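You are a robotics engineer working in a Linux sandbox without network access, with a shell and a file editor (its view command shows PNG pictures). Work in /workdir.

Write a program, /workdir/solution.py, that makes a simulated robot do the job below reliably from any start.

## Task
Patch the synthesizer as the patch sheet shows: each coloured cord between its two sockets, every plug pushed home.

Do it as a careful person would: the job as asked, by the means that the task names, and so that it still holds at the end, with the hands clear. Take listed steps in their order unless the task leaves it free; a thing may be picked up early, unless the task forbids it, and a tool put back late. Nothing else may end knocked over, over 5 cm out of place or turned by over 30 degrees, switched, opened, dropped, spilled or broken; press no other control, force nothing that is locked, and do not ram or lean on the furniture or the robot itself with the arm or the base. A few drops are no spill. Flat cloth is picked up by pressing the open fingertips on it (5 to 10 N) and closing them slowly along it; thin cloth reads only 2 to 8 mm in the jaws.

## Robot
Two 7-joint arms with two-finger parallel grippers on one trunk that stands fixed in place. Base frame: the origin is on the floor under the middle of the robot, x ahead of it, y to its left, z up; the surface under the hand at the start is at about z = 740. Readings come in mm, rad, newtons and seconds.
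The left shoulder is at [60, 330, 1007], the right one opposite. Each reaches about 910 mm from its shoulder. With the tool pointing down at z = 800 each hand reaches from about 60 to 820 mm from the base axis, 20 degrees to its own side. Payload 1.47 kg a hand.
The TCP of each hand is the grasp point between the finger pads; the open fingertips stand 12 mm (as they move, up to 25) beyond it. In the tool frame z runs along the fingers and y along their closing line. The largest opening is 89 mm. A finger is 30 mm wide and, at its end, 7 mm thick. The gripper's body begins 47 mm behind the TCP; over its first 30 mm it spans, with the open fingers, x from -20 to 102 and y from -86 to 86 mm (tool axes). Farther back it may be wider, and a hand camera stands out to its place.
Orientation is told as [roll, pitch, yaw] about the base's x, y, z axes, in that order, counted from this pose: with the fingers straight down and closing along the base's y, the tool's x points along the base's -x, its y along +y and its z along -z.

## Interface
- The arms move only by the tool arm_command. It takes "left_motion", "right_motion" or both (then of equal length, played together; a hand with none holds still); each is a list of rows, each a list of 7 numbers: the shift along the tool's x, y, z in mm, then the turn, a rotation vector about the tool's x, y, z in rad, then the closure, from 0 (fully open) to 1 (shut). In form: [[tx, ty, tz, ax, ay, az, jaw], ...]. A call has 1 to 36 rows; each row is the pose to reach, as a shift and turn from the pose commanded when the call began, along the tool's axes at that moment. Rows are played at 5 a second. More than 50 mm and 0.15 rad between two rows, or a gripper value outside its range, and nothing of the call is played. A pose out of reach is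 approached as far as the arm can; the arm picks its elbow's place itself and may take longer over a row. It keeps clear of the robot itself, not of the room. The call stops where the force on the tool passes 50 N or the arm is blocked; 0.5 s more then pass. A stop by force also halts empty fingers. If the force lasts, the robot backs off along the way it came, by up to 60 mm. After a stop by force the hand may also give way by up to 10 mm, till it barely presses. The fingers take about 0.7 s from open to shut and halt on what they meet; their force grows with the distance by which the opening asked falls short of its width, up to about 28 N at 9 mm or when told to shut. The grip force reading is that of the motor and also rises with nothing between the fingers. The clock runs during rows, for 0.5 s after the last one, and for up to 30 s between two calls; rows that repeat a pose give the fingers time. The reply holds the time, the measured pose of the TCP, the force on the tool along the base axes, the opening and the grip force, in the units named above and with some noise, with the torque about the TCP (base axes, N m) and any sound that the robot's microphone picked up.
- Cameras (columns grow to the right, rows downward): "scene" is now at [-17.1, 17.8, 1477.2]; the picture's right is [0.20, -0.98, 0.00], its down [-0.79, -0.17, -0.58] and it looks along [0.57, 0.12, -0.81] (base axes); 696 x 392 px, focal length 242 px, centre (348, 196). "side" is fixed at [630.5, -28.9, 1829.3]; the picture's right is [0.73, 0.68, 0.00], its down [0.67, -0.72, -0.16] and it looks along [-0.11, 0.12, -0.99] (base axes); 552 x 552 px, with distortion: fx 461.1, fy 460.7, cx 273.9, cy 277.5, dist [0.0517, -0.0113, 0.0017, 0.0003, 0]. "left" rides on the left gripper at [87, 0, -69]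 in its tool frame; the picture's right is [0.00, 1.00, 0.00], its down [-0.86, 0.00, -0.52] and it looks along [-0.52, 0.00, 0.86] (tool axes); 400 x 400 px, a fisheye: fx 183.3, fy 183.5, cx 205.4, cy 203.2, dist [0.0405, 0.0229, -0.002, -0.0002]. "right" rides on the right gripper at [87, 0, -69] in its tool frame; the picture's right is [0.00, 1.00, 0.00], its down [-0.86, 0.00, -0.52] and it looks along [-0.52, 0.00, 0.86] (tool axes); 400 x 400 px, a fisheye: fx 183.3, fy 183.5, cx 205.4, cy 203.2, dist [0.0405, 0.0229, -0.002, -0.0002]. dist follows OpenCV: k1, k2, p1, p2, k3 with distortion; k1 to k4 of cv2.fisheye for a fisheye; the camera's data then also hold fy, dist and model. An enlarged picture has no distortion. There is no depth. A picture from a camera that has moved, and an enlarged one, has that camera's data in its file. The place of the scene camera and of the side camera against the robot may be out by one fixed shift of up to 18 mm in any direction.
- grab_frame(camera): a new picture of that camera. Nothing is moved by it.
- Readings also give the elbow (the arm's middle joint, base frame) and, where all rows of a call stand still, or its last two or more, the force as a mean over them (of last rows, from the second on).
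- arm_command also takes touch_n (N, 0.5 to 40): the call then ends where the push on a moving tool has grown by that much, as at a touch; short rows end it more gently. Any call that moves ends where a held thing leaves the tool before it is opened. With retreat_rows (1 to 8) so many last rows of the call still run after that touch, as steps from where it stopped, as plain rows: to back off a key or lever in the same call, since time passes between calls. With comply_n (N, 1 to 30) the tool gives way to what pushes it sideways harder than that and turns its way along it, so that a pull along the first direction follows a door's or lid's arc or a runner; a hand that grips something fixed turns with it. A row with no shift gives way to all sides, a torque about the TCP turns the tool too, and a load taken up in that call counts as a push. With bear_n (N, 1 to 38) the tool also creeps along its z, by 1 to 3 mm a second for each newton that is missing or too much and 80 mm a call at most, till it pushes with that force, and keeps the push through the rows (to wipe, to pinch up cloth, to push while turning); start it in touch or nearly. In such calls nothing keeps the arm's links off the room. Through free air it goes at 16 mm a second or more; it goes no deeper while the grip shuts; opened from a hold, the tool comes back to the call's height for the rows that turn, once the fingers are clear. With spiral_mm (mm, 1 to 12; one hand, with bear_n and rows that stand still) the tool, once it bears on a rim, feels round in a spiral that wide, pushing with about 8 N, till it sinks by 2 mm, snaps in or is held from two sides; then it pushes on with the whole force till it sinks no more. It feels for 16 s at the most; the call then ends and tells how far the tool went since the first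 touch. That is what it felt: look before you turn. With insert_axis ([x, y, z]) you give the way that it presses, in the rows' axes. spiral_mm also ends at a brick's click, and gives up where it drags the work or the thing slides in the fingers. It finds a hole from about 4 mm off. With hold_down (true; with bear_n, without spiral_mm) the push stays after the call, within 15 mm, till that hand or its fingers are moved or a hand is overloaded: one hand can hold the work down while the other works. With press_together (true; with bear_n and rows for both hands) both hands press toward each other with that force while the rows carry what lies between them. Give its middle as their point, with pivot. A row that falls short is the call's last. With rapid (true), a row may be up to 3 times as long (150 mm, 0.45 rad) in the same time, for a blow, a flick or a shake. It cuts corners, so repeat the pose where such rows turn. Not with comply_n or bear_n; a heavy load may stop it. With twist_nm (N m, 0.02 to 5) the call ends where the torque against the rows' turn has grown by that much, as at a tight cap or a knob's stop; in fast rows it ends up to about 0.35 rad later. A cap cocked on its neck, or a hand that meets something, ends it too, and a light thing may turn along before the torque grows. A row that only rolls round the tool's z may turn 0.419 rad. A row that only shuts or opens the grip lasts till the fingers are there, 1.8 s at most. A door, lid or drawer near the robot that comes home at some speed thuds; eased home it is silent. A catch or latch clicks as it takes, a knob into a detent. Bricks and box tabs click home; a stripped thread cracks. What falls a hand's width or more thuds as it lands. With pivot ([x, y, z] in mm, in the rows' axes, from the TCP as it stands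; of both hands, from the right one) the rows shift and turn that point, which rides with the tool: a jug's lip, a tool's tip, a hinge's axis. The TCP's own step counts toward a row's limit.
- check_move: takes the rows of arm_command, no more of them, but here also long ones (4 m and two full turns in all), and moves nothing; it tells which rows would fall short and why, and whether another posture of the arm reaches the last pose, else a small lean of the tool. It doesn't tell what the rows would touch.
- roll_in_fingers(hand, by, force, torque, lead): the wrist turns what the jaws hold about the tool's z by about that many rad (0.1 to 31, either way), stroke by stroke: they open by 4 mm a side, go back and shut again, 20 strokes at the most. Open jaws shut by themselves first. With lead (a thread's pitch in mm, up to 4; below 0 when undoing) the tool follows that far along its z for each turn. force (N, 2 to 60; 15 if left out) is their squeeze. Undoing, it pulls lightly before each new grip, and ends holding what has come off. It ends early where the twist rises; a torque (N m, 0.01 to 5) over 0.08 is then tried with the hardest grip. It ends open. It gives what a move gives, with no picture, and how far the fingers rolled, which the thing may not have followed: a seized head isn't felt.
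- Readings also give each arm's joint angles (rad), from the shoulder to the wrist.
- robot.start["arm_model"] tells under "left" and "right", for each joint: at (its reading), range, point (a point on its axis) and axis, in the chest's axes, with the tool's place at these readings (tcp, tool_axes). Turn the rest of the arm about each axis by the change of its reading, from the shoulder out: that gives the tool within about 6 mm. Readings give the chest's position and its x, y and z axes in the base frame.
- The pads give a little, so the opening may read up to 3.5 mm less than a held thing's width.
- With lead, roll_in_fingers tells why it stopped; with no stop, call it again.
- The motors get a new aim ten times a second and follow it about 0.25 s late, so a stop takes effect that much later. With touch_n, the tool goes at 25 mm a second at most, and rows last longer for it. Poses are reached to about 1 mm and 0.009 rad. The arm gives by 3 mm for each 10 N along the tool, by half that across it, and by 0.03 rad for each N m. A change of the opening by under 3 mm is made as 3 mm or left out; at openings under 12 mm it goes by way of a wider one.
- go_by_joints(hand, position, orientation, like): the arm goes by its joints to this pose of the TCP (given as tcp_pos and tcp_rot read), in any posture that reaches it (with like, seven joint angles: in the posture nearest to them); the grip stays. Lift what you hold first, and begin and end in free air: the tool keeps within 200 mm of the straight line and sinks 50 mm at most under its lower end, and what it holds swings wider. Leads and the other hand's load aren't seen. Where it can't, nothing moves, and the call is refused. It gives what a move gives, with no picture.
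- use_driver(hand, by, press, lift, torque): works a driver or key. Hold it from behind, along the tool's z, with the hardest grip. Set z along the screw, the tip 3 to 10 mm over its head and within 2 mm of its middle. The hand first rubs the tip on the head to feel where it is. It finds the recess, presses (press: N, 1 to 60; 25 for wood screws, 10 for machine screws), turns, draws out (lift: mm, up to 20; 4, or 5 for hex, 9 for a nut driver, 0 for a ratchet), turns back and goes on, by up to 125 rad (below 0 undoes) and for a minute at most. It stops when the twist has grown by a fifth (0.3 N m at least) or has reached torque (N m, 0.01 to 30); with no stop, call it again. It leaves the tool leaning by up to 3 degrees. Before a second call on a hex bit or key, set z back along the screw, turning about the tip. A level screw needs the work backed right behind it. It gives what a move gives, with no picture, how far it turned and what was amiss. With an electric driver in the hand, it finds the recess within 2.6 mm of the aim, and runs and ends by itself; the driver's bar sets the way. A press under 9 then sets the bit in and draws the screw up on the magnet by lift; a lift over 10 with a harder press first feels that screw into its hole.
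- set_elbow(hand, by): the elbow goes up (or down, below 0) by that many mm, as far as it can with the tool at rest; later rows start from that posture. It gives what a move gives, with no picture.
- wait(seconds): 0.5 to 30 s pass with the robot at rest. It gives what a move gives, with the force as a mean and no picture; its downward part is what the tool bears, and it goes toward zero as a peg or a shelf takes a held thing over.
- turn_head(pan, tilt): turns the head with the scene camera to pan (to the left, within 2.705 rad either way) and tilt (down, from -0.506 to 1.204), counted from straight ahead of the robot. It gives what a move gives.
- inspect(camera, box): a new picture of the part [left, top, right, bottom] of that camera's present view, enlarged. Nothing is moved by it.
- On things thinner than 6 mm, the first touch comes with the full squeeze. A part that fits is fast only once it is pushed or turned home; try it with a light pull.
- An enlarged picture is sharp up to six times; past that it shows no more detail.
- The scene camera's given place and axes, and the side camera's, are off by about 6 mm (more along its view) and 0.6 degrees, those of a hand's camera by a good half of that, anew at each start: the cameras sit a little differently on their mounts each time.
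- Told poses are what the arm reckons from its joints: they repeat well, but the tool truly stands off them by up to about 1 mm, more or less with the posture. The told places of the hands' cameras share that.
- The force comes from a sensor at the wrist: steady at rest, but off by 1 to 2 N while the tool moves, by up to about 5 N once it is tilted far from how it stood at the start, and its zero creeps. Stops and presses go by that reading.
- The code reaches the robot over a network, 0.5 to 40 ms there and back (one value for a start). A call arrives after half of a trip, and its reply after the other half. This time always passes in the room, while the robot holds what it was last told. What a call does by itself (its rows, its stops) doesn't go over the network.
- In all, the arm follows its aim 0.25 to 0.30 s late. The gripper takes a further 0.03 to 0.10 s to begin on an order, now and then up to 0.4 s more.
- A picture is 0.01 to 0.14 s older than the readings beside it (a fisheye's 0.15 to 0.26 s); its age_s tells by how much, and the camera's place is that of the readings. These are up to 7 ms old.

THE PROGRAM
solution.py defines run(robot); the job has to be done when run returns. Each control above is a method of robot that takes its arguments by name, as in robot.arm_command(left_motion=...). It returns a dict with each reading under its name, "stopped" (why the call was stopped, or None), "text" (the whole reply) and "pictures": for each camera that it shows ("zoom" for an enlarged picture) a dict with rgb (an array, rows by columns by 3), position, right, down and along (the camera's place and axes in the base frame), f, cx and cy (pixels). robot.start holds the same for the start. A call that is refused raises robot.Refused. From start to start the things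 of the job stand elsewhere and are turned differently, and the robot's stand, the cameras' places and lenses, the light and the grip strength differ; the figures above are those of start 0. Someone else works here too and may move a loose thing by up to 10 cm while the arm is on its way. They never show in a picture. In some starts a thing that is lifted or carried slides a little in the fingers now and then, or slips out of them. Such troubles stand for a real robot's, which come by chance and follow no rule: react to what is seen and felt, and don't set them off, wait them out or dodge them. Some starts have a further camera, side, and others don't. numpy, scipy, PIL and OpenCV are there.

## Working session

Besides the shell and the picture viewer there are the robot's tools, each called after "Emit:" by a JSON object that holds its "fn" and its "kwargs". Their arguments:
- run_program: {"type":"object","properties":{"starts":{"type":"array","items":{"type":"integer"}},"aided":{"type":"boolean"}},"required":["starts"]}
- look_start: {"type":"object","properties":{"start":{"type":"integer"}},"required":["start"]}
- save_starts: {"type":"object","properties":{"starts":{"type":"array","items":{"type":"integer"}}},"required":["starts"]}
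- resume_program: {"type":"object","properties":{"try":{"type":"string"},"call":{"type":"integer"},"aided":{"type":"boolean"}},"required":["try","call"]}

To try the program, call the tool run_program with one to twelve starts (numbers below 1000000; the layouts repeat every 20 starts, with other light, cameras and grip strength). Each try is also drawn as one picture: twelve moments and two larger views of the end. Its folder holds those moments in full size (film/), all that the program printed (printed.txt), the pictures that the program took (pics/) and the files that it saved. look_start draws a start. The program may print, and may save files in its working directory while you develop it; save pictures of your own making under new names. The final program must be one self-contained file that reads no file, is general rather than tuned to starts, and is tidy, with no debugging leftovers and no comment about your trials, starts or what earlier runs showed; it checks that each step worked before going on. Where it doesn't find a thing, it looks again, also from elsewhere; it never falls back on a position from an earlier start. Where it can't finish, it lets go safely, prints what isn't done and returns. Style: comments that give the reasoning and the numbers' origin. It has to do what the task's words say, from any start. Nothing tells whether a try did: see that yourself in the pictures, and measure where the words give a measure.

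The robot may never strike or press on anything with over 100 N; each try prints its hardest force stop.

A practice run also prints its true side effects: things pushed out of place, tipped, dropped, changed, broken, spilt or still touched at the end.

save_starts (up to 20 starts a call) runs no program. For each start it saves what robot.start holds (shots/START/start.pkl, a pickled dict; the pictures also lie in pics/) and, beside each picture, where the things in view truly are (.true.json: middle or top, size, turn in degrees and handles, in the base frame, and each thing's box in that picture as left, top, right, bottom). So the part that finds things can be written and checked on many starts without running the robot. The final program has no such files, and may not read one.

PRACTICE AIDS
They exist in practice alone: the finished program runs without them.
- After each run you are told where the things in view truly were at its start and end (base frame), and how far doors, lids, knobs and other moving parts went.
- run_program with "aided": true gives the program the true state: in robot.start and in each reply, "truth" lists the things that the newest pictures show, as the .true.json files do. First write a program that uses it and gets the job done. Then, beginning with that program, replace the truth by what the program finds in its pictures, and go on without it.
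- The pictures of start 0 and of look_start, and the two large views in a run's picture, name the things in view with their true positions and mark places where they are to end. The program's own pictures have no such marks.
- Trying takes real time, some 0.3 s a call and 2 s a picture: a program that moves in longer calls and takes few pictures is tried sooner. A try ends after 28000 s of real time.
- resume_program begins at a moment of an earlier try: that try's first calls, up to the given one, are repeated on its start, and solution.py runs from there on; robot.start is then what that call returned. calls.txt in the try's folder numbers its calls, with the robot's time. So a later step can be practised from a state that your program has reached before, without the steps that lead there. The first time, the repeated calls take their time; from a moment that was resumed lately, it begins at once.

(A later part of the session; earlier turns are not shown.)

Emit:
{"fn": "run_program", "kwargs": {"starts": [100,101,102,103,106,107,110,111,114,125,129,159]}}

```text
start 100: the program ran to its end; ended at 1945 s after 1124 calls; force stops 0; side effects: none; picture: runs/059_start100/film.png
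truly, at the start (base frame, mm): white patch cord middle [671.0, -214.0, 743.0]; white patch plug middle [569.0, -189.0, 747.0], turned -93.0 degrees; white patch plug middle [567.0, -229.0, 747.0], turned -93.0 degrees; red patch cord middle [502.0, 272.0, 743.0]; red patch plug middle [398.0, 285.0, 747.0], turned -85.0 degrees; red patch plug middle [401.0, 245.0, 747.0], turned -86.0 degrees; yellow patch cord middle [500.0, -306.0, 743.0]; yellow patch plug middle [407.0, -260.0, 747.0], turned -105.0 degrees; yellow patch plug middle [396.0, -298.0, 747.0], turned -105.0 degrees; blue patch cord middle [511.0, 201.0, 743.0]; blue patch plug middle [406.0, 196.0, 747.0], turned -76.0 degrees; blue patch plug middle [416.0, 157.0, 747.0], turned -76.0 degrees; green patch cord middle [484.0, 529.0, 743.0]; green patch plug middle [391.0, 482.0, 747.0], turned -52.0 degrees; green patch plug middle [415.0, 451.0, 747.0], turned -52.0 degrees; orange patch cord middle [729.0, -279.0, 743.0]
truly, at the end (base frame, mm): white patch cord middle [600.0, 98.0, 819.0]; white patch plug middle [583.0, 108.0, 795.0], turned 30.0 degrees; white patch plug middle [584.0, 62.0, 795.0], turned 23.0 degrees; red patch cord middle [519.0, 43.0, 824.0]; red patch plug middle [585.0, 16.0, 795.0], turned 69.0 degrees; red patch plug middle [547.0, 62.0, 795.0], turned 45.0 degrees; yellow patch cord middle [534.0, -25.0, 868.0]; yellow patch plug middle [587.0, -76.0, 795.0], turned -25.0 degrees; yellow patch plug middle [510.0, 61.0, 795.0], turned 138.0 degrees; blue patch cord middle [530.0, -38.0, 835.0]; blue patch plug middle [511.0, 15.0, 795.0], turned 130.0 degrees; blue patch plug middle [586.0, -30.0, 795.0], turned -152.0 degrees; green patch cord middle [569.0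, -45.0, 842.0]; green patch plug middle [512.0, -31.0, 795.0], turned 24.0 degrees; green patch plug middle [588.0, -122.0, 795.0], turned 98.0 degrees; orange patch cord middle [590.0, -79.0, 852.0]
All 7 cords are patched.

start 101: the program ran to its end; ended at 2414 s after 1484 calls; force stops 0; side effects: none; picture: runs/059_start101/film.png
truly, at the start (base frame, mm): white patch cord middle [508.0, -161.0, 743.0]; white patch plug middle [424.0, -96.0, 747.0], turned -101.0 degrees; white patch plug middle [417.0, -135.0, 747.0], turned -101.0 degrees; red patch cord middle [533.0, 328.0, 743.0]; red patch plug middle [433.0, 301.0, 747.0], turned -63.0 degrees; red patch plug middle [451.0, 265.0, 747.0], turned -63.0 degrees; yellow patch cord middle [684.0, -439.0, 743.0]; yellow patch plug middle [580.0, -424.0, 747.0], turned -87.0 degrees; yellow patch plug middle [582.0, -464.0, 747.0], turned -88.0 degrees; blue patch cord middle [512.0, 139.0, 743.0]; blue patch plug middle [409.0, 159.0, 747.0], turned -90.0 degrees; blue patch plug middle [409.0, 119.0, 747.0], turned -90.0 degrees; green patch cord middle [697.0, 505.0, 743.0]; green patch plug middle [598.0, 470.0, 747.0], turned -59.0 degrees; green patch plug middle [619.0, 435.0, 747.0], turned -59.0 degrees; orange patch cord middle [530.0, -365.0, 743.0]
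truly, at the end (base frame, mm): white patch cord middle [570.0, 26.0, 823.0]; white patch plug middle [601.0, 35.0, 795.0], turned -161.0 degrees; white patch plug middle [593.0, 80.0, 795.0], turned -70.0 degrees; red patch cord middle [540.0, 20.0, 820.0]; red patch plug middle [564.0, 28.0, 795.0], turned 29.0 degrees; red patch plug middle [608.0, -11.0, 795.0], turned 153.0 degrees; yellow patch cord middle [552.0, -54.0, 846.0]; yellow patch plug middle [528.0, 22.0, 795.0], turned 6.0 degrees; yellow patch plug middle [624.0, -101.0, 795.0], turned 2.0 degrees; blue patch cord middle [549.0, -42.0, 858.0]; blue patch plug middle [616.0, -56.0, 795.0], turned -57.0 degrees; blue patch plug middle [536.0, -23.0, 795.0], turned 159.0 degrees; green patch cord middle [579.0, -118.0, 836.0]; green patch plug middle [632.0, -147.0, 795.0], turned 176.0 degrees; green patch plug middle [543.0, -68.0, 795.0], turned 127.0 degrees; orange patch cord middle [592.0, -123.0, 840.0]
Trying again: the yellow plug does not sit straight in the jaws
Trying again: the fingers found no yellow plug standing
All 7 cords are patched.

start 102: the program ran to its end; ended at 1677 s after 879 calls; force stops 0; side effects: none; picture: runs/059_start102/film.png
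truly, at the start (base frame, mm): white patch cord middle [661.0, -129.0, 743.0]; white patch plug middle [557.0, -138.0, 747.0], turned -74.0 degrees; white patch plug middle [568.0, -176.0, 747.0], turned -74.0 degrees; red patch cord middle [568.0, 324.0, 743.0]; red patch plug middle [464.0, 312.0, 747.0], turned -72.0 degrees; red patch plug middle [476.0, 274.0, 747.0], turned -72.0 degrees; yellow patch cord middle [633.0, -399.0, 743.0]; yellow patch plug middle [561.0, -324.0, 747.0], turned -125.0 degrees; yellow patch plug middle [538.0, -356.0, 747.0], turned -125.0 degrees; blue patch cord middle [793.0, 263.0, 743.0]; blue patch plug middle [703.0, 274.0, 747.0], turned -89.0 degrees; blue patch plug middle [704.0, 234.0, 747.0], turned -89.0 degrees; green patch cord middle [734.0, 516.0, 743.0]; green patch plug middle [633.0, 543.0, 747.0], turned -94.0 degrees; green patch plug middle [630.0, 504.0, 747.0], turned -94.0 degrees; orange patch cord middle [682.0, -257.0, 743.0]
truly, at the end (base frame, mm): white patch cord middle [606.0, 165.0, 816.0]; white patch plug middle [600.0, 164.0, 795.0], turned 142.0 degrees; white patch plug middle [602.0, 118.0, 795.0], turned 108.0 degrees; red patch cord middle [605.0, 107.0, 883.0]; red patch plug middle [604.0, 72.0, 795.0], turned -93.0 degrees; red patch plug middle [565.0, 117.0, 795.0], turned 112.0 degrees; yellow patch cord middle [530.0, 36.0, 855.0]; yellow patch plug middle [608.0, -20.0, 795.0], turned 12.0 degrees; yellow patch plug middle [528.0, 115.0, 795.0], turned 109.0 degrees; blue patch cord middle [534.0, 16.0, 839.0]; blue patch plug middle [530.0, 69.0, 795.0], turned 56.0 degrees; blue patch plug middle [606.0, 26.0, 795.0], turned -99.0 degrees; green patch cord middle [572.0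, 20.0, 829.0]; green patch plug middle [532.0, 23.0, 795.0], turned 45.0 degrees; green patch plug middle [610.0, -65.0, 795.0], turned 73.0 degrees; orange patch cord middle [530.0, -67.0, 861.0]
All 7 cords are patched.

start 103: the program ran to its end; ended at 1776 s after 1015 calls; force stops 0; side effects: none; picture: runs/059_start103/film.png
truly, at the start (base frame, mm): white patch cord middle [671.0, -218.0, 743.0]; white patch plug middle [572.0, -184.0, 747.0], turned -98.0 degrees; white patch plug middle [566.0, -224.0, 747.0], turned -98.0 degrees; red patch cord middle [820.0, 281.0, 743.0]; red patch plug middle [723.0, 321.0, 747.0], turned -101.0 degrees; red patch plug middle [715.0, 282.0, 747.0], turned -101.0 degrees; yellow patch cord middle [647.0, -320.0, 743.0]; yellow patch plug middle [542.0, -328.0, 747.0], turned -60.0 degrees; yellow patch plug middle [562.0, -362.0, 747.0], turned -60.0 degrees; blue patch cord middle [677.0, 246.0, 743.0]; blue patch plug middle [576.0, 274.0, 747.0], turned -94.0 degrees; blue patch plug middle [573.0, 234.0, 747.0], turned -94.0 degrees; green patch cord middle [607.0, 413.0, 743.0]; green patch plug middle [503.0, 421.0, 747.0], turned -83.0 degrees; green patch plug middle [508.0, 381.0, 747.0], turned -83.0 degrees; orange patch cord middle [775.0, -292.0, 743.0]
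truly, at the end (base frame, mm): white patch cord middle [632.0, 101.0, 814.0]; white patch plug middle [672.0, 71.0, 795.0], turned 29.0 degrees; white patch plug middle [679.0, 116.0, 795.0], turned 168.0 degrees; red patch cord middle [611.0, 36.0, 821.0]; red patch plug middle [635.0, 76.0, 795.0], turned 70.0 degrees; red patch plug middle [665.0, 25.0, 795.0], turned 134.0 degrees; yellow patch cord middle [585.0, 4.0, 854.0]; yellow patch plug middle [652.0, -66.0, 795.0], turned 49.0 degrees; yellow patch plug middle [599.0, 81.0, 795.0], turned 134.0 degrees; blue patch cord middle [603.0, 5.0, 868.0]; blue patch plug middle [592.0, 36.0, 795.0], turned 53.0 degrees; blue patch plug middle [659.0, -21.0, 795.0], turned 49.0 degrees; green patch cord middle [607.0, -83.0, 842.0]; green patch plug middle [646.0, -112.0, 795.0], turned 172.0 degrees; green patch plug middle [586.0, -10.0, 795.0], turned 107.0 degrees; orange patch cord middle [642.0, -67.0, 835.0]
All 7 cords are patched.

start 106: the program ran to its end; ended at 1996 s after 1173 calls; force stops 0; side effects: none; picture: runs/059_start106/film.png
truly, at the start (base frame, mm): white patch cord middle [662.0, -374.0, 743.0]; white patch plug middle [565.0, -336.0, 747.0], turned -100.0 degrees; white patch plug middle [558.0, -375.0, 747.0], turned -100.0 degrees; red patch cord middle [554.0, 204.0, 744.0]; red patch plug middle [458.0, 157.0, 747.0], turned -56.0 degrees; red patch plug middle [484.0, 130.0, 747.0], turned -55.0 degrees; yellow patch cord middle [636.0, -615.0, 743.0]; yellow patch plug middle [561.0, -542.0, 747.0], turned -124.0 degrees; yellow patch plug middle [539.0, -575.0, 747.0], turned -124.0 degrees; blue patch cord middle [675.0, 43.0, 743.0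]; blue patch plug middle [586.0, 97.0, 747.0], turned -110.0 degrees; blue patch plug middle [572.0, 60.0, 747.0], turned -110.0 degrees; green patch cord middle [546.0, 242.0, 745.0]; green patch plug middle [479.0, 320.0, 747.0], turned -124.0 degrees; green patch plug middle [438.0, 268.0, 747.0], turned -112.0 degrees; orange patch cord middle [734.0, -393.0, 745.0]
truly, at the end (base frame, mm): white patch cord middle [595.0, -18.0, 824.0]; white patch plug middle [633.0, -64.0, 795.0], turned -92.0 degrees; white patch plug middle [629.0, -18.0, 795.0], turned 77.0 degrees; red patch cord middle [594.0, -69.0, 843.0]; red patch plug middle [596.0, -67.0, 795.0], turned 56.0 degrees; red patch plug middle [637.0, -109.0, 795.0], turned 64.0 degrees; yellow patch cord middle [578.0, -144.0, 867.0]; yellow patch plug middle [560.0, -70.0, 795.0], turned 129.0 degrees; yellow patch plug middle [646.0, -201.0, 795.0], turned 158.0 degrees; blue patch cord middle [592.0, -160.0, 851.0]; blue patch plug middle [564.0, -116.0, 795.0], turned 37.0 degrees; blue patch plug middle [642.0, -155.0, 795.0], turned 68.0 degrees; green patch cord middle [586.0, -221.0, 862.0]; green patch plug middle [650.0, -247.0, 795.0], turned -166.0 degrees; green patch plug middle [568.0, -162.0, 795.0], turned 34.0 degrees; orange patch cord middle [564.0, -212.0, 844.0]
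All 7 cords are patched.

start 107: the program ran to its end; ended at 1783 s after 931 calls; force stops 0; side effects: none; picture: runs/059_start107/film.png
truly, at the start (base frame, mm): white patch cord middle [631.0, -187.0, 743.0]; white patch plug middle [542.0, -132.0, 747.0], turned -111.0 degrees; white patch plug middle [528.0, -169.0, 747.0], turned -111.0 degrees; red patch cord middle [603.0, 356.0, 743.0]; red patch plug middle [502.0, 383.0, 747.0], turned -93.0 degrees; red patch plug middle [500.0, 343.0, 747.0], turned -93.0 degrees; yellow patch cord middle [676.0, -340.0, 743.0]; yellow patch plug middle [576.0, -312.0, 747.0], turned -95.0 degrees; yellow patch plug middle [572.0, -352.0, 747.0], turned -95.0 degrees; blue patch cord middle [765.0, 272.0, 743.0]; blue patch plug middle [663.0, 293.0, 747.0], turned -91.0 degrees; blue patch plug middle [662.0, 253.0, 747.0], turned -91.0 degrees; green patch cord middle [806.0, 493.0, 743.0]; green patch plug middle [703.0, 512.0, 747.0], turned -89.0 degrees; green patch plug middle [704.0, 472.0, 747.0], turned -89.0 degrees; orange patch cord middle [727.0, -258.0, 743.0]
truly, at the end (base frame, mm): white patch cord middle [557.0, 144.0, 821.0]; white patch plug middle [579.0, 137.0, 795.0], turned -34.0 degrees; white patch plug middle [570.0, 182.0, 795.0], turned -43.0 degrees; red patch cord middle [573.0, 98.0, 822.0]; red patch plug middle [542.0, 130.0, 795.0], turned 108.0 degrees; red patch plug middle [587.0, 92.0, 795.0], turned 123.0 degrees; yellow patch cord middle [566.0, 72.0, 849.0]; yellow patch plug middle [506.0, 124.0, 795.0], turned 155.0 degrees; yellow patch plug middle [603.0, 1.0, 795.0], turned -63.0 degrees; blue patch cord middle [532.0, 48.0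, 881.0]; blue patch plug middle [514.0, 78.0, 795.0], turned 86.0 degrees; blue patch plug middle [595.0, 47.0, 795.0], turned 59.0 degrees; green patch cord middle [551.0, -32.0, 850.0]; green patch plug middle [522.0, 33.0, 795.0], turned 114.0 degrees; green patch plug middle [612.0, -44.0, 795.0], turned 85.0 degrees; orange patch cord middle [527.0, -27.0, 840.0]
All 7 cords are patched.

start 110: the program ran to its end; ended at 1649 s after 857 calls; force stops 0; side effects: none; picture: runs/059_start110/film.png
truly, at the start (base frame, mm): white patch cord middle [655.0, -267.0, 743.0]; white patch plug middle [554.0, -242.0, 747.0], turned -93.0 degrees; white patch plug middle [552.0, -281.0, 747.0], turned -93.0 degrees; red patch cord middle [533.0, 203.0, 743.0]; red patch plug middle [429.0, 189.0, 747.0], turned -71.0 degrees; red patch plug middle [442.0, 151.0, 747.0], turned -71.0 degrees; yellow patch cord middle [687.0, -369.0, 743.0]; yellow patch plug middle [588.0, -402.0, 747.0], turned -61.0 degrees; yellow patch plug middle [607.0, -436.0, 747.0], turned -61.0 degrees; blue patch cord middle [731.0, 171.0, 743.0]; blue patch plug middle [628.0, 192.0, 747.0], turned -90.0 degrees; blue patch plug middle [628.0, 152.0, 747.0], turned -91.0 degrees; green patch cord middle [758.0, 476.0, 743.0]; green patch plug middle [658.0, 445.0, 747.0], turned -61.0 degrees; green patch plug middle [677.0, 410.0, 747.0], turned -61.0 degrees; orange patch cord middle [538.0, -377.0, 743.0]
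truly, at the end (base frame, mm): white patch cord middle [554.0, 72.0, 839.0]; white patch plug middle [580.0, 12.0, 795.0], turned -45.0 degrees; white patch plug middle [584.0, 58.0, 795.0], turned 87.0 degrees; red patch cord middle [517.0, -24.0, 826.0]; red patch plug middle [543.0, 16.0, 795.0], turned 69.0 degrees; red patch plug middle [576.0, -34.0, 795.0], turned 150.0 degrees; yellow patch cord middle [517.0, -45.0, 854.0]; yellow patch plug middle [506.0, 19.0, 795.0], turned 147.0 degrees; yellow patch plug middle [568.0, -125.0, 795.0], turned 134.0 degrees; blue patch cord middle [514.0, -84.0, 829.0]; blue patch plug middle [502.0, -27.0, 795.0], turned 154.0 degrees; blue patch plug middle [572.0, -79.0, 795.0], turned 7.0 degrees; green patch cord middle [502.0, -130.0, 874.0]; green patch plug middle [498.0, -73.0, 795.0], turned 68.0 degrees; green patch plug middle [564.0, -171.0, 795.0], turned 89.0 degrees; orange patch cord middle [504.0, -128.0, 863.0]
All 7 cords are patched.

start 111: the program ran to its end; ended at 2086 s after 1230 calls; force stops 0; side effects: none; picture: runs/059_start111/film.png
truly, at the start (base frame, mm): white patch cord middle [739.0, -193.0, 743.0]; white patch plug middle [635.0, -191.0, 747.0], turned -80.0 degrees; white patch plug middle [641.0, -230.0, 747.0], turned -80.0 degrees; red patch cord middle [852.0, 341.0, 743.0]; red patch plug middle [748.0, 332.0, 747.0], turned -73.0 degrees; red patch plug middle [759.0, 294.0, 747.0], turned -73.0 degrees; yellow patch cord middle [606.0, -407.0, 743.0]; yellow patch plug middle [517.0, -352.0, 747.0], turned -111.0 degrees; yellow patch plug middle [503.0, -390.0, 747.0], turned -111.0 degrees; blue patch cord middle [690.0, 244.0,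 743.0]; blue patch plug middle [594.0, 286.0, 747.0], turned -103.0 degrees; blue patch plug middle [585.0, 247.0, 747.0], turned -103.0 degrees; green patch cord middle [599.0, 416.0, 743.0]; green patch plug middle [503.0, 375.0, 747.0], turned -56.0 degrees; green patch plug middle [525.0, 343.0, 747.0], turned -56.0 degrees; orange patch cord middle [712.0, -328.0, 743.0]
truly, at the end (base frame, mm): white patch cord middle [748.0, 90.0, 857.0]; white patch plug middle [712.0, 116.0, 795.0], turned -107.0 degrees; white patch plug middle [699.0, 72.0, 795.0], turned 76.0 degrees; red patch cord middle [633.0, 43.0, 824.0]; red patch plug middle [686.0, 28.0, 795.0], turned -129.0 degrees; red patch plug middle [663.0, 82.0, 795.0], turned 49.0 degrees; yellow patch cord middle [602.0, 11.0, 850.0]; yellow patch plug middle [659.0, -61.0, 795.0], turned 22.0 degrees; yellow patch plug middle [628.0, 93.0, 795.0], turned 152.0 degrees; blue patch cord middle [612.0, -13.0, 836.0]; blue patch plug middle [615.0, 49.0, 795.0], turned 88.0 degrees; blue patch plug middle [673.0, -17.0, 795.0], turned 65.0 degrees; green patch cord middle [600.0, -64.0, 839.0]; green patch plug middle [646.0, -105.0, 795.0], turned 165.0 degrees; green patch plug middle [602.0, 4.0, 795.0], turned 65.0 degrees; orange patch cord middle [655.0, -73.0, 817.0]
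All 7 cords are patched.

start 114: the program ran to its end; ended at 1690 s after 921 calls; force stops 1, the hardest at 50 N; side effects: none; picture: runs/059_start114/film.png
truly, at the start (base frame, mm): white patch cord middle [841.0, -217.0, 743.0]; white patch plug middle [740.0, -189.0, 747.0], turned -94.0 degrees; white patch plug middle [737.0, -228.0, 747.0], turned -95.0 degrees; red patch cord middle [752.0, 314.0, 743.0]; red patch plug middle [649.0, 332.0, 747.0], turned -88.0 degrees; red patch plug middle [650.0, 292.0, 747.0], turned -89.0 degrees; yellow patch cord middle [747.0, -327.0, 743.0]; yellow patch plug middle [648.0, -359.0, 747.0], turned -61.0 degrees; yellow patch plug middle [668.0, -394.0, 747.0], turned -61.0 degrees; blue patch cord middle [692.0, 238.0, 743.0]; blue patch plug middle [587.0, 252.0, 747.0], turned -78.0 degrees; blue patch plug middle [595.0, 213.0, 747.0], turned -78.0 degrees; green patch cord middle [820.0, 486.0, 743.0]; green patch plug middle [716.0, 488.0, 747.0], turned -80.0 degrees; green patch plug middle [723.0, 449.0, 747.0], turned -80.0 degrees; orange patch cord middle [671.0, -214.0, 743.0]
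truly, at the end (base frame, mm): white patch cord middle [623.0, 149.0, 830.0]; white patch plug middle [642.0, 81.0, 795.0], turned -29.0 degrees; white patch plug middle [647.0, 127.0, 795.0], turned 51.0 degrees; red patch cord middle [589.0, 59.0, 824.0]; red patch plug middle [605.0, 86.0, 795.0], turned 35.0 degrees; red patch plug middle [636.0, 35.0, 795.0], turned 81.0 degrees; yellow patch cord middle [608.0, 38.0, 866.0]; yellow patch plug middle [625.0, -56.0, 795.0], turned -70.0 degrees; yellow patch plug middle [568.0, 90.0, 795.0], turned 72.0 degrees; blue patch cord middle [665.0, 263.0, 743.0]; blue patch plug middle [571.0, 215.0, 747.0], turned -45.0 degrees; blue patch plug middle [586.0, 202.0, 747.0], turned -57.0 degrees; green patch cord middle [570.0, -70.0, 843.0]; green patch plug middle [619.0, -101.0, 795.0], turned -175.0 degrees; green patch plug middle [557.0, -1.0, 795.0], turned 108.0 degrees; orange patch cord middle [539.0, -97.0, 843.0]
Trying again: the blue plug lies where no hand can take it
Trying again: no plug was seen within reach
Trying again: no plug was seen within reach
Trying again: the blue plug lies where no hand can take it
Not patched: blue

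start 125: the program ran to its end; ended at 2006 s after 1105 calls; force stops 0; side effects: none; picture: runs/059_start125/film.png
truly, at the start (base frame, mm): white patch cord middle [607.0, -214.0, 743.0]; white patch plug middle [523.0, -152.0, 747.0], turned -115.0 degrees; white patch plug middle [506.0, -189.0, 747.0], turned -115.0 degrees; red patch cord middle [649.0, 378.0, 744.0]; red patch plug middle [549.0, 342.0, 747.0], turned -60.0 degrees; red patch plug middle [573.0, 308.0, 747.0], turned -61.0 degrees; yellow patch cord middle [620.0, -329.0, 743.0]; yellow patch plug middle [520.0, -299.0, 747.0], turned -96.0 degrees; yellow patch plug middle [516.0, -338.0, 747.0], turned -96.0 degrees; blue patch cord middle [632.0, 212.0, 743.0]; blue patch plug middle [527.0, 215.0, 747.0], turned -80.0 degrees; blue patch plug middle [534.0, 175.0, 747.0], turned -80.0 degrees; green patch cord middle [654.0, 414.0, 744.0]; green patch plug middle [554.0, 442.0, 747.0], turned -93.0 degrees; green patch plug middle [550.0, 406.0, 747.0], turned -96.0 degrees; orange patch cord middle [779.0, -281.0, 743.0]
truly, at the end (base frame, mm): white patch cord middle [643.0, 122.0, 820.0]; white patch plug middle [686.0, 134.0, 795.0], turned 97.0 degrees; white patch plug middle [687.0, 88.0, 795.0], turned -130.0 degrees; red patch cord middle [631.0, 44.0, 845.0]; red patch plug middle [650.0, 87.0, 795.0], turned -173.0 degrees; red patch plug middle [688.0, 42.0, 795.0], turned -74.0 degrees; yellow patch cord middle [647.0, 12.0, 871.0]; yellow patch plug middle [613.0, 86.0, 795.0], turned 115.0 degrees; yellow patch plug middle [691.0, -50.0, 795.0], turned -104.0 degrees; blue patch cord middle [637.0, 13.0, 867.0]; blue patch plug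 middle [614.0, 40.0, 795.0], turned 48.0 degrees; blue patch plug middle [690.0, -4.0, 795.0], turned 64.0 degrees; green patch cord middle [680.0, -17.0, 846.0]; green patch plug middle [692.0, -96.0, 795.0], turned -121.0 degrees; green patch plug middle [616.0, -6.0, 795.0], turned -140.0 degrees; orange patch cord middle [651.0, -23.0, 831.0]
Trying again: the left hand did not get where it was sent (stopped in row 2 (left hand): the force on the tool changed by as much)
All 7 cords are patched.

start 129: the program ran to its end; ended at 3024 s after 1885 calls; force stops 0; side effects: none; picture: runs/059_start129/film.png
truly, at the start (base frame, mm): white patch cord middle [751.0, -315.0, 743.0]; white patch plug middle [656.0, -271.0, 747.0], turned -104.0 degrees; white patch plug middle [647.0, -310.0, 747.0], turned -104.0 degrees; red patch cord middle [662.0, 195.0, 743.0]; red patch plug middle [562.0, 227.0, 747.0], turned -96.0 degrees; red patch plug middle [557.0, 187.0, 747.0], turned -96.0 degrees; yellow patch cord middle [809.0, -527.0, 743.0]; yellow patch plug middle [710.0, -493.0, 747.0], turned -99.0 degrees; yellow patch plug middle [704.0, -532.0, 747.0], turned -99.0 degrees; blue patch cord middle [798.0, 130.0, 743.0]; blue patch plug middle [695.0, 148.0, 747.0], turned -89.0 degrees; blue patch plug middle [695.0, 108.0, 747.0], turned -89.0 degrees; green patch cord middle [689.0, 350.0, 743.0]; green patch plug middle [612.0, 420.0, 747.0], turned -121.0 degrees; green patch plug middle [591.0, 385.0, 747.0], turned -121.0 degrees; orange patch cord middle [642.0, -349.0, 743.0]
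truly, at the end (base frame, mm): white patch cord middle [663.0, 27.0, 821.0]; white patch plug middle [694.0, -13.0, 795.0], turned 19.0 degrees; white patch plug middle [700.0, 33.0, 795.0], turned 169.0 degrees; red patch cord middle [641.0, -41.0, 823.0]; red patch plug middle [658.0, -8.0, 795.0], turned 144.0 degrees; red patch plug middle [688.0, -59.0, 795.0], turned 134.0 degrees; yellow patch cord middle [636.0, -85.0, 871.0]; yellow patch plug middle [621.0, -3.0, 795.0], turned 97.0 degrees; yellow patch plug middle [676.0, -150.0, 795.0], turned -60.0 degrees; blue patch cord middle [663.0, -44.0, 857.0]; blue patch plug middle [682.0, -104.0, 795.0], turned 159.0 degrees; blue patch plug middle [615.0, -49.0, 795.0], turned -63.0 degrees; green patch cord middle [671.0, -129.0, 847.0]; green patch plug middle [609.0, -94.0, 795.0], turned 67.0 degrees; green patch plug middle [670.0, -195.0, 795.0], turned 26.0 degrees; orange patch cord middle [657.0, -140.0, 836.0]
Trying again: the blue plug did not go home
All 7 cords are patched.

start 159: the program ran to its end; ended at 1991 s after 1101 calls; force stops 0; side effects: none; picture: runs/059_start159/film.png
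truly, at the start (base frame, mm): white patch cord middle [761.0, -357.0, 743.0]; white patch plug middle [658.0, -342.0, 747.0], turned -87.0 degrees; white patch plug middle [659.0, -381.0, 747.0], turned -87.0 degrees; red patch cord middle [602.0, 94.0, 743.0]; red patch plug middle [505.0, 132.0, 747.0], turned -100.0 degrees; red patch plug middle [498.0, 93.0, 747.0], turned -100.0 degrees; yellow patch cord middle [793.0, -482.0, 743.0]; yellow patch plug middle [693.0, -510.0, 747.0], turned -64.0 degrees; yellow patch plug middle [711.0, -545.0, 747.0], turned -64.0 degrees; blue patch cord middle [596.0, -47.0, 743.0]; blue patch plug middle [508.0, 8.0, 747.0], turned -109.0 degrees; blue patch plug middle [492.0, -28.0, 747.0], turned -113.0 degrees; green patch cord middle [608.0, 325.0, 743.0]; green patch plug middle [505.0, 343.0, 747.0], turned -88.0 degrees; green patch plug middle [506.0, 303.0, 747.0], turned -88.0 degrees; orange patch cord middle [607.0, -399.0, 743.0]
truly, at the end (base frame, mm): white patch cord middle [653.0, -56.0, 821.0]; white patch plug middle [689.0, -27.0, 795.0], turned 65.0 degrees; white patch plug middle [701.0, -71.0, 795.0], turned 122.0 degrees; red patch cord middle [667.0, -69.0, 844.0]; red patch plug middle [666.0, -81.0, 795.0], turned 49.0 degrees; red patch plug middle [714.0, -116.0, 795.0], turned 47.0 degrees; yellow patch cord middle [669.0, -165.0, 875.0]; yellow patch plug middle [630.0, -91.0, 795.0], turned 154.0 degrees; yellow patch plug middle [739.0, -204.0, 795.0], turned 27.0 degrees; blue patch cord middle [674.0, -151.0, 852.0]; blue patch plug middle [726.0, -160.0, 795.0], turned -133.0 degrees; blue patch plug middle [643.0, -136.0, 795.0], turned -26.0 degrees; green patch cord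 middle [688.0, -221.0, 874.0]; green patch plug middle [655.0, -180.0, 795.0], turned 88.0 degrees; green patch plug middle [751.0, -248.0, 795.0], turned 71.0 degrees; orange patch cord middle [663.0, -251.0, 862.0]
Trying again: the blue plug could not be carried off
All 7 cords are patched.
```

```bash
cd /workdir; grep -v -E "nudge|feel|note|track|brush" runs/059_start114/log.txt | cut -c1-230 | awk '/PLAN|scan|TROUBLE|call|examine|plan |panel|stop/' | tail -70; ls runs/059_start114 runs/059_start114/pics | head -50
```

```text
 782.0 examine [660.31 292.23 746.52] [-0.51 -0.86  0.03] 0.96 moved [-1.86  0.02 -0.48] None
 782.0 plan (1, 3) c18.1 [ 0.  0. -1.] [ 380. -220. 1020.] 180.0 0.45 -0.15 40.0 30.0 tw 0.0
 790.4 down stopped in row 7  [ 0.36 -0.    4.1 ] [ 0.  -0.8  1.9]
 793.3 down stopped in row 7  [ 0.47 -0.83  4.5 ] [-0.1 -0.6  2. ]
 796.3 down stopped in row 7  [ 0.55 -0.18  4.5 ] [-0.3 -0.7  1.6]
 807.6 down stopped in row 7  [0.46 0.4  0.4 ] [ 0.1 -0.6  1.5]
 923.1 stop right None [594.3  -4.9 845. ] [ 0.18  0.51 -5.8 ] [0.  0.2 1. ]  row 3 (right hand): the force on the tool passed its limit at 50 N (t
 952.5 ---- call 506
 952.5 scan p(386,-47,167|0.86)
 952.5 PLAN purple (1, 0) left c42.4 f1
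 960.2 examine [383.54 -48.73 746.51] [-0.95  0.24 -0.19] 0.97 moved [-2.45 -1.76 -0.49] None
 960.2 plan (1, 0) c7.9 [ 0. -0. -1.] [434.13  52.6  900.  ] 160.0 0.45 0.3 100.0 60.0 tw 62.55
 964.6 down stopped in row 7  [-0.04  0.03  0.6 ] [ 0.4 -0.3  1.4]
1066.3 ---- call 578
1066.3 scan b(573,215,-136|0.83) b(589,203,-148|0.82) g(728,447,-170|0.81) g(721,486,-170|0.79) y(665,-395,-151|0.79) y(646,-360,-151|0.75)
1066.3 PLAN green (2, 3) left c65.0 f1
1076.0 examine [723.35 448.37 745.76] [-0.98 -0.18 -0.01] 0.97 moved [-4.74  1.32 -1.24] None
1076.0 plan (2, 3) c8.2 [-0.1  -0.02 -1.  ] [ 380.   75. 1020.] 150.0 0.45 0.15 80.0 30.0 tw 0.0
1082.5 down stopped in row 7  [ 0.08 -0.51  0.63] [ 0.2 -0.4  1.8]
1211.9 ---- call 648
1211.9 scan g(384,-92,178|0.84)
1211.9 PLAN green (0, 5) left c67.9 f1
1220.3 examine [381.31 -94.33 745.73] [-0.99  0.01 -0.17] 0.99 moved [-2.45 -2.67 -1.27] None
1220.3 plan (0, 5) c11.3 [ 0. -0. -1.] [435.05  43.74 900.  ] 125.62 0.45 0.15 -20.0 105.87 tw 241.36
1226.4 down stopped in row 7  [0.03 0.56 0.7 ] [ 0.8 -0.8  2. ]
1313.3 ---- call 700
1313.3 scan b(573,215,-135|0.84) b(589,203,-148|0.83) y(665,-395,-151|0.81) y(646,-360,-151|0.80)
1313.3 PLAN yellow (2, 1) right c68.1 f1
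1322.2 examine [ 667.67 -393.92  746.86] [-0.88 -0.47  0.03] 0.96 moved [ 2.41  1.04 -0.14] None
1322.2 plan (2, 1) c5.1 [ 0.09  0.05 -1.  ] [ 380.   75. 1020.] -150.0 2.69 0.0 -80.0 30.0 tw 0.0
1327.9 down stopped in row 7  [ 0.04 -0.32 -0.17] [0.9 0.1 0.5]
1454.0 ---- call 768
1454.0 scan y(383,149,-174|0.64)
1454.0 PLAN yellow (0, 4) left c73.4 f1
1461.5 examine [380.5  146.99 747.48] [-0.99 -0.1   0.04] 0.98 moved [-2.07 -2.37  0.48] None
1461.5 plan (0, 4) c7.9 [ 0.  0. -1.] [409.63 148.47 900.  ] 125.62 0.45 0.15 -40.0 60.0 tw 197.86
1466.0 down stopped in row 7  [0.06 0.54 0.5 ] [ 0.3 -1.   1.2]
1563.5 ---- call 823
1563.5 scan b(589,203,-148|0.84) b(573,215,-136|0.83)
1563.5 PLAN blue None left c120.9 f1
1575.7 examine [571.64 215.08 747.9 ] [-0.72 -0.69 -0.03] 0.99 moved [-1.33 -0.13  0.9 ] None
1575.7 TROUBLE the blue plug lies where no hand can take it
1585.0 ---- call 837
1585.0 scan b(573,215,-135|0.84) b(588,202,-147|0.84)
1591.8 scan 
1595.2 scan 
1598.4 scan 
1600.9 scan 
1610.8 scan 
1614.5 scan 
1617.7 scan 
1620.0 scan 
1620.0 TROUBLE no plug was seen within reach
1627.9 ---- call 871
1627.9 scan b(573,215,-135|0.84) b(589,202,-147|0.82)
1634.6 scan 
1637.3 scan 
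1640.5 scan 
1642.9 scan 
1652.9 scan 
1656.5 scan 
1660.3 scan 
1662.6 scan 
1662.6 TROUBLE no plug was seen within reach
1670.5 ---- call 905
1670.5 scan b(573,215,-135|0.85) b(589,203,-147|0.83)
1670.5 PLAN blue None left c167.1 f1
1679.8 examine [570.89 214.37 746.03] [-0.72 -0.7   0.  ] 0.99 moved [-2.39 -1.   -0.97] None
1679.8 TROUBLE the blue plug lies where no hand can take it
1689.2 ---- call 919
runs/059_start114:
calls.txt
film
film.png
log.txt
pics
printed.txt
solution.py
state_159.pkl
state_23.pkl
state_234.pkl
state_290.pkl
state_360.pkl
state_418.pkl
state_506.pkl
state_578.pkl
state_648.pkl
state_700.pkl
state_768.pkl
state_823.pkl
state_837.pkl
state_871.pkl
state_905.pkl
state_919.pkl
state_95.pkl

runs/059_start114/pics:
000_left.json
000_left.png
000_right.json
000_right.png
000_scene.json
000_scene.png
000_side.json
000_side.png
005_scene.json
005_scene.png
006_zoom.json
006_zoom.png
007_zoom.json
007_zoom.png
011_zoom.json
011_zoom.png
014_zoom.json
014_zoom.png
019_zoom.json
019_zoom.png
023_zoom.json
023_zoom.png
025_zoom.json
```

```bash
cd /workdir; cat src/60_plan.py
```

```text
# ---------------------------------------------------------------------------------------------------- planning

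# The picker's 30 mm wide fingers cover the pin from 5 mm before the body on. Shut, they end 25.3 mm beyond the TCP.
# Their ends are rounded and ride over a pin that they take too high, so they go 10 mm under its axis, or to the table.
PINCH, PINCH_DEPTH, FINGER_LENGTH = 25.0, 15.0, 25.3
# The setter holds the body's back 20 mm, which keeps its fingertips 10 mm off the panel and leaves the cord 40 mm
# to bend out under the palm.
PAD_ON_PLUG, PAD_ON_TOOL = -14.0, 16.0
GRIP_LENGTH = PAD_ON_PLUG - BODY_BACK + FINGER_LENGTH - PAD_ON_TOOL
TETHER = 190.0   # how far apart two plugs' tails may be, 25 mm up the cord each: 267 mm of cord, less 25 to spare
DANGLE_Z = 1060.0  # with one plug this high the other hangs free
NO_WAY = 40.0    # a cost from which on a move is not tried
DETOUR = 15.0    # the cost of laying a plug down elsewhere first


def worse(value, good, bad):
    """A cost that is 0 up to good and grows as a square, to NO_WAY at bad."""
    return NO_WAY * np.maximum(0, (value - good) / (bad - good)) ** 2


def pinch_pose(plug, facing, lean, floor):
    """The picker's pose on a lying plug's pin. Its camera is on the cord's side for facing = 1, on the tip's for -1;
    its top leans toward the tip by lean."""
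    ahead = heading(azimuth(plug.axis))
    down = -np.multiply.outer(np.cos(lean), UP) - np.multiply.outer(np.sin(lean), ahead)
    pose = Pose(plug.at(PINCH) - PINCH_DEPTH * down, axes(down, -np.multiply.outer(facing, ahead)))
    corner = pose.place[..., 2] - FINGER_LENGTH * np.cos(lean) - 15 * np.abs(np.sin(lean))
    return pose + np.multiply.outer(np.maximum(0, floor - corner), UP)


def viewpoints(grasp, facing):
    """Two poses from which the picker's camera looks steeply down on the plug's body, past its own fingers."""
    return [grasp.shifted(np.multiply.outer(facing - 1, [35, 0, 0]) + [0, aside, -65]) for aside in (35, -35)]


def pinched(tool, plug, roll):
    """The plug's pose in the picker's axes once the jaws have centred it. A plug's z points to its tip; its x is the
    side that the setter's camera will be on, here so far round the plug from the picker's y."""
    middle, axis = tool.inverse().point(plug.middle), plug.axis @ tool.axes
    return Pose(middle * [1, 0, 1], axes(axis * [1, 0, 1], np.array([0, 1, 0])) @ turn(np.multiply.outer(roll, UP)))


def grip_pose(lean):
    """The setter's pose in the plug's axes. Leaning toward the shoulder gives 270 mm more reach a radian."""
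    return Pose(PAD_ON_PLUG * UP, turn(np.multiply.outer(lean, [0, 1, 0]))).shifted(-PAD_ON_TOOL * UP)


def upright(socket, height, yaw):
    """The pose of a plug whose tip is so high over a socket."""
    return Pose(socket + (height + TIP) * UP, axes(-UP, heading(yaw)))


def approach(plug_pose, lean):
    """The setter's way onto a plug, from the upper side so that the cord is brushed down: wait, look, near, hold."""
    offsets = [55, 0, -100], [25, 0, -45], [8, 0, -8], [0, 0, 0]
    return [plug_pose.shifted(offset) @ grip_pose(lean) for offset in offsets]


def withdrawal(tool):
    """The picker's way off a plug that it has handed over."""
    rise = np.multiply.outer(np.maximum(0, 1000 - tool.place[..., 2]), UP)
    return [tool.shifted(-70 * UP), tool.shifted(-120 * UP) + rise]


def plug_yaw(pose):
    """The heading of a plug's x once its tip is tilted straight down."""
    return azimuth(pose.x + pose.x[..., 2:] / (1 - pose.z[..., 2:]) * pose.z)


def dome(radius, top):
    """How high a plug's tip is carried at that distance from its cord's fast end: as high as the cord allows, for
    finished loops stand up to 110 mm over the panel, and a pin that drags one along pinches it."""
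    return np.clip(np.sqrt(np.maximum((TETHER - 10) ** 2 - radius ** 2, 0)) - 30, 60, top)


def roundabout(lying, meeting, goal, anchor, top):
    """The poses by which a plug goes from the hand-over to its socket while its cord is fast at anchor, and the twist
    that the cord has then. It goes round the anchor in the sense in which it turns itself: the other way round, its
    cord would wind about the pin and keep it from going home."""
    first, start, end = (azimuth(pose.place - anchor) for pose in (lying, meeting, goal))
    spin = wrap(plug_yaw(goal) - plug_yaw(meeting))
    arc = wrap(plug_yaw(meeting) - start) + spin - wrap(plug_yaw(goal) - end)
    vias = []
    for share in (0.15, 0.45, 0.75):
        radius = np.clip((1 - share) * span(meeting.place - anchor) + share * span(goal.place - anchor), 70, 160)
        place = anchor + radius[:, None] * heading(start + share * arc)
        place[:, 2] = PANEL_Z + TIP + dome(radius, top)
        vias.append(Pose(place, meeting.toward(goal, share).axes))
    # A flat arch that is swung round one foot turns its other foot twice as far.
    twist = (wrap(azimuth(lying.z) - first) + wrap(plug_yaw(meeting) - plug_yaw(lying)) + spin
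             - 2 * (wrap(start - first) + arc))
    return vias, twist


@functools.cache
def parking(arm, hand):
    """The posture in which a hand is out of the head camera's way and of the other hand's."""
    return arm.posture(Pose([340, 430 * SIDE[hand], 1080], axes(-UP, heading(0.0))))[0]


class Planner:
    """Chooses among many ways of doing each step by following them all with the arms' models."""

    def __init__(self, arms, room):
        self.arms, self.room = arms, room
        self.parked = {hand: arms[hand].balls(parking(arms[hand], hand)) for hand in HANDS}
        self.random, self.whim = np.random.default_rng(0), 0.0

    def varied(self, cost):
        """The costs, shuffled a little for a step that has failed, so that it is not done the same way again."""
        return cost + self.whim * self.random.random(np.shape(cost))

    def reach(self, hand, points):
        return span(points - self.arms[hand].shoulder)

    def raised(self, hand, pose, z):
        """The pose lifted to z and drawn in as far as the reach shrinks: 715 mm at z = 850, 610 at 1100."""
        out = pose.place - self.arms[hand].shoulder
        excess = np.maximum(0, span(out) - np.interp(z, (850, 1100), (690, 570)))
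        return pose + (np.multiply.outer(z - pose.place[..., 2], UP) - excess[..., None] * heading(azimuth(out)))

    def cost(self, hand, q, miss):
        balls = self.arms[hand].balls(q)
        return (self.arms[hand].strain(q) + worse(miss, 0.002, 0.01) + self.room.crowding(balls)
                + worse(gap(balls, self.parked[OTHER[hand]]), 20, -20))

    def follow(self, hand, poses, q=None):
        """Follow the poses from the postures q, or from the best for the first pose. Gives the postures at all the
        poses and the cost of the worst moment."""
        arm = self.arms[hand]
        q, miss = arm.posture(poses[0]) if q is None else (q, 0.0)
        postures, cost = [q], self.cost(hand, q, miss)
        for start, end in zip(poses, poses[1:]):
            count = int(np.ceil(start.stride(end, 80, 0.35) + 1e-6))
            for share in np.arange(1, count + 1) / count:
                pose = start.toward(end, share)
                q, miss = arm.solve(pose, np.broadcast_to(q, (*pose.place.shape[:-1], 7)), 4, 0.1)
                cost = np.maximum(cost, self.cost(hand, q, miss))
            postures.append(q)
        return postures, cost

    def picks(self, hand, plug, tethered):
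        """The ways to pinch a plug and to lift it, the best for each way that the hand can face."""
        # Upright fingers reach deepest; they lean only for a steep plug, or for the sake of the arm.
        slope = -np.arcsin(plug.axis[2])
        facing, extra = choices((1.0, -1.0), (0.0, 0.1, -0.1, 0.2, -0.2))
        lean = np.clip(slope - np.clip(slope, -0.22, 0.22) + extra, -0.35, 0.35)
        grasp = pinch_pose(plug, facing, lean, self.room.floor(plug.at(PINCH)))
        path = [self.raised(hand, grasp, 940.0), *viewpoints(grasp, facing), grasp]
        if tethered:
            path.append(grasp + 80 * UP)
        else:
            # The cord is drawn out from under whatever lies on it, then lifted till its other end hangs free, and
            # taken to the front along the case's side.
            panel = self.room.panel
            path.append(grasp + (30 * heading(azimuth(plug.axis)) + 45 * UP))
            path.append(self.raised(hand, grasp + -60 * panel.back, DANGLE_Z))
            behind = np.maximum(0, (path[-1].place - panel.middle) @ panel.back - CASE[0] + 140)
            path.append(path[-1] + -np.multiply.outer(behind, panel.back))
        postures, cost = self.follow(hand, path)
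        cost = self.varied(cost + 10 * np.abs(extra) + 600 * np.maximum(0, extra) * np.clip(slope, 0, 0.2)
                           + (facing < 0) + worse(self.reach(hand, grasp.place), 600, 1100))
        best = {min(np.flatnonzero(facing == way), key=cost.__getitem__) for way in (1, -1)}
        return [Plan(cost=cost[i], picker=hand, facing=facing[i], above=postures[0][i], grasp=grasp[i],
                     lift=[pose[i] for pose in path[4:]], lifted=postures[-1][i]) for i in best if cost[i] < NO_WAY]

    def landing(self, socket, partner, colour):
        """The heading from a socket in which the cord's other plug had best lie, and its cost. That plug has to be
        on free table, and a hand has to be able to pass it on from there to the partner socket."""
        room = self.room
        place, goal = room.panel.socket(*socket), room.panel.socket(*partner)
        ways = np.arange(36) * np.pi / 18
        line = place + np.multiply.outer([125, 160, 195, 230, 260], heading(ways))
        line[..., 2] = TABLE_Z
        # The farther that plug has to go round this one, the more the cord gets twisted.
        cost = (worse(np.abs(wrap(ways - azimuth(goal - place))), 2.0, 4.8) + np.cos(ways - room.panel.yaw) + 1
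                + worse(room.panel.outside(line[0]), 80, -40) + worse(inside(room.table, line[3]), 60, -20)
                + worse(room.sheet.distance(line[3]), 200, 50) + worse(room.free(line[:2], colour).min(0), 30, -70)
                + worse(room.free(line[2:], colour).min(0), 60, -30))
        options = []
        for hand in HANDS:
            reach = self.reach(hand, line[2])
            total = self.varied(cost + worse(reach, 600, 900) + worse(reach, 330, 150)
                                + worse(self.reach(OTHER[hand], goal), 690, 800))
            options.append((total.min(), hand, total.argmin()))
        best, back = (ways[min(options)[2]], 2 * NO_WAY), azimuth(place - goal)
        for total, hand, i in sorted(options):
            plug = Plug(colour, line[2, i] + BODY_R * UP, heading(ways[i]))
            for pick in self.picks(hand, plug, True) if total < best[1] else ():
                plan = total < best[1] and self.transfer(pick, plug, partner, room.anchor(socket), back)
                sequel = max(plan.cost - 10, 0) if plan else NO_WAY  # an easy hand-over costs up to 10
                best = min(best, (ways[i], total + sequel), key=lambda option: option[1])
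        return best

    def insertions(self, hand, socket, cord_way, height):
        """The ways to hold a plug over and in a socket; its cord leaves the hand on the side away from the camera."""
        yaw, lean = choices(np.arange(18) * np.pi / 9, (0.0, 0.15, -0.15, 0.3, -0.3))
        place = self.room.panel.socket(*socket)
        path = [upright(place, h, yaw) @ grip_pose(lean) for h in (height, BODY_FRONT - TIP)]
        postures, cost = self.follow(hand, path)
        cost = self.varied(cost + 8 * np.abs(lean) + worse(np.abs(wrap(yaw + np.pi - cord_way)), 0.5, 6.0))
        best = np.argsort(cost)[:12]
        best = best[cost[best] < NO_WAY]
        return yaw[best], lean[best], postures[0][best], cost[best]

    def extraction(self, socket):
        """The hand, yaw and lean with which to take hold of a standing plug."""
        colour = self.room.plugged.pop(socket)  # the fingers need not keep clear of this one
        options = [(cost, hand, yaw, lean) for hand in HANDS
                   for yaw, lean, _, cost in zip(*self.insertions(hand, socket, self.room.panel.yaw + np.pi, 60))]
        self.room.plugged[socket] = colour
        if not options:
            raise Trouble(f"no hand reaches the standing {colour} plug")
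        return min(options)[1:]

    def meetings(self, plug, anchor):
        """Poses of a plug for the hand-over, and their costs. It points down at a slant so that its cord hangs to
        one side. A cord that is fast at anchor has to lead there, without being swept through the standing plugs."""
        if anchor is None:
            x, y, way = choices((320, 380, 440, 500), (-220, -75, 75, 220), np.arange(12) * np.pi / 6)
            places = np.column_stack([x, y, np.full(len(x), DANGLE_Z - 40)])
        else:
            radius, z, around, aside = choices((130, 170, 210), (860, 900), np.arange(18) * np.pi / 9, (-0.6, 0, 0.6))
            places, way = anchor + radius[:, None] * heading(around), around + aside
            places[:, 2] = z
        poses = Pose(places, axes(np.sin(0.6) * heading(way) - np.cos(0.6) * UP, UP))
        if anchor is None:  # should it slip, the cord has to fall on the table
            hanging = places - 60 * heading(way)
            cost = worse(self.room.panel.outside(hanging), 90, -30) + worse(inside(self.room.table, hanging), 150, -30)
        else:
            cost = (worse(np.linalg.norm(poses.point((TAIL - 25) * UP) - anchor, axis=1), TETHER - 15, TETHER + 15)
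                    + worse(self.room.panel.outside(places), 70, -40) + 2 * np.abs(aside)
                    + worse(np.abs(wrap(around - azimuth(plug.middle - anchor))), 0.8, 3.0))
        return poses[cost < NO_WAY / 2], self.varied(cost[cost < NO_WAY / 2])

    def transfer(self, pick, plug, socket, anchor, cord_way):
        """The best way from a pick to a socket, or None. cord_way is the heading from the socket to the anchor, or
        to where the other plug is to lie."""
        picker, setter = pick.picker, OTHER[pick.picker]
        place = self.room.panel.socket(*socket)
        top = np.interp(self.reach(setter, place), (665, 690), (120, 60))  # the reach shrinks with the height
        height = self.room.hurdle(socket, cord_way) if anchor is None else dome(span(place - anchor), top)
        yaw, lean, over, set_cost = self.insertions(setter, socket, cord_way, height)
        poses, cost = self.meetings(plug, anchor)
        if not len(yaw) or not len(cost):
            return None
        # Crossed exactly, the setter's knuckle would graze the picker's camera; 0.45 rad to either side clears it.
        index, roll = choices(np.arange(len(cost)), (0.45, -0.45, np.pi + 0.45, np.pi - 0.45))
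        offer = poses[index] @ pinched(pick.grasp, plug, roll).inverse()
        # The picker turns by less than 2.4 rad and never holds the plug from below.
        keep = (np.linalg.norm(rotvec(pick.lift[-1].axes.T @ offer.axes), axis=1) < 2.4) & (offer.z[:, 2] < 0.45)
        if not keep.any():
            return None
        index, roll, offer = index[keep], roll[keep], offer[keep]
        (_, *offered), pick_cost = self.follow(picker, [pick.lift[-1], offer, *withdrawal(offer)], pick.lifted)
        offered.append((offered[-1] + parking(self.arms[picker], picker)) / 2)
        # A wrist that reaches round to the setter's side would have to go home under the setter's arm.
        pick_cost = (pick_cost + cost[index] + np.linalg.norm(offer.place - pick.lift[-1].place, axis=1) / 400
                     + worse(-SIDE[picker] * offer.point(-250 * UP)[:, 1], 0, 220))

        m, s = choices(np.argsort(pick_cost)[:60], np.arange(len(yaw)))
        meeting, goal = poses[index[m]], upright(place, height, yaw[s])
        if anchor is None:  # the dangling plug touches down tip first 230 mm out, and topples as the hand goes on
            vias, twist = [upright(place + 280 * heading(cord_way), DANGLE_Z - 110 - PANEL_Z, yaw[s])], 0.0
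        else:
            vias, twist = roundabout(pick.grasp @ pinched(pick.grasp, plug, roll[m]), meeting, goal, anchor, top)
        path = [pose @ grip_pose(lean[s]) for pose in (goal, *vias[::-1])] + approach(meeting, lean[s])[::-1]
        postures, carry_cost = self.follow(setter, path, over[s])
        taking = [self.arms[setter].balls(q) for q in postures[-4:]]
        giving = [self.arms[picker].balls(q[m]) for q in offered]
        apart = np.min([gap(balls, giving[0]) for balls in taking] + [gap(taking[0], balls) for balls in giving], 0)
        total = (pick.cost + pick_cost[m] + set_cost[s] + carry_cost + worse(apart, 10, -4)
                 + np.linalg.norm(rotvec(flip(meeting.axes) @ goal.axes), axis=1) / 2 + worse(np.abs(twist), 2.6, 8.5))
        i = total.argmin()
        if total[i] > NO_WAY:
            return None
        twist = twist + 0 * total  # DBG
        return Plan(**{**vars(pick), "cost": total[i]}, plug=plug, socket=socket, roll=roll[m[i]], meeting=meeting[i],
                    twist=twist[i],  # DBG
                    wait=postures[-1][i], lean=lean[s[i]], yaw=yaw[s[i]], vias=[via[i] for via in vias], height=height,
                    top=top if anchor is None else height)

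    def laying(self, hand, start, q, held, colour, socket, way):
        """The best way from the pose start to lay a held plug down, as poses, and its cost. A cord that is fast in
        a socket is laid from there toward the heading way; a free one is laid out in front of the case, toward the
        other hand."""
        room = self.room
        if socket is not None:
            aside, radius = choices((0, 0.3, -0.3, 0.6, -0.6), (190, 205))
            way = way + aside
            places = room.panel.socket(*socket) + radius[:, None] * heading(way)
            cost = (5 * np.abs(aside) + (radius < 200) + worse(room.free(places, colour), 50, -70)
                    + worse(room.panel.outside(places), 70, -10))
        else:
            x, y, way = choices(np.arange(280, 561, 40), (-180, -90, 0, 90), -np.pi / 2 + np.arange(-3, 4) * 0.3)
            places, way = np.column_stack([x, y * SIDE[hand], x * 0]), way * SIDE[hand]
            line = places - np.multiply.outer(np.arange(-40, 380, 30), heading(way))
            cost = (worse(self.reach(OTHER[hand], places), 540, 760) + worse(room.free(line, colour).min(0), 40, -90)
                    + worse(inside(room.table, line).min(0), 70, 0) + worse(room.panel.outside(line).min(0), 70, 0))
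        # The plug comes down as flat as the hand allows: a setter, whose z is the plug's, slants at 0.8 rad.
        slant = 0.8 * (held.z[2] > 0.7)
        lying = axes(np.cos(slant) * heading(way) - np.sin(slant) * UP, UP)
        lying = Pose(places * [1, 1, 0] + (TABLE_Z + BODY_R + 1 + TIP * np.sin(slant)) * UP, lying)
        down = min((lying @ Pose(0 * UP, turn(roll * UP)) @ held.inverse() for roll in np.arange(4) * np.pi / 2),
                   key=lambda tool: tool.z[0, 2] - 0.1 * tool.x[0, 2])
        corner = down.place[:, 2] + FINGER_LENGTH * down.z[:, 2] - 15 * np.abs(down.x[:, 2])
        down = down + np.multiply.outer(np.maximum(0, TABLE_Z + 1.2 - corner), UP)
        path = [down + 70 * UP, down]
        if socket is None:
            path.insert(0, down + (-270 * heading(way) + (DANGLE_Z - TABLE_Z - 30) * UP))
        cost = cost + self.follow(hand, [start, *path], q)[1]
        return [pose[cost.argmin()] for pose in path], cost.min()
```

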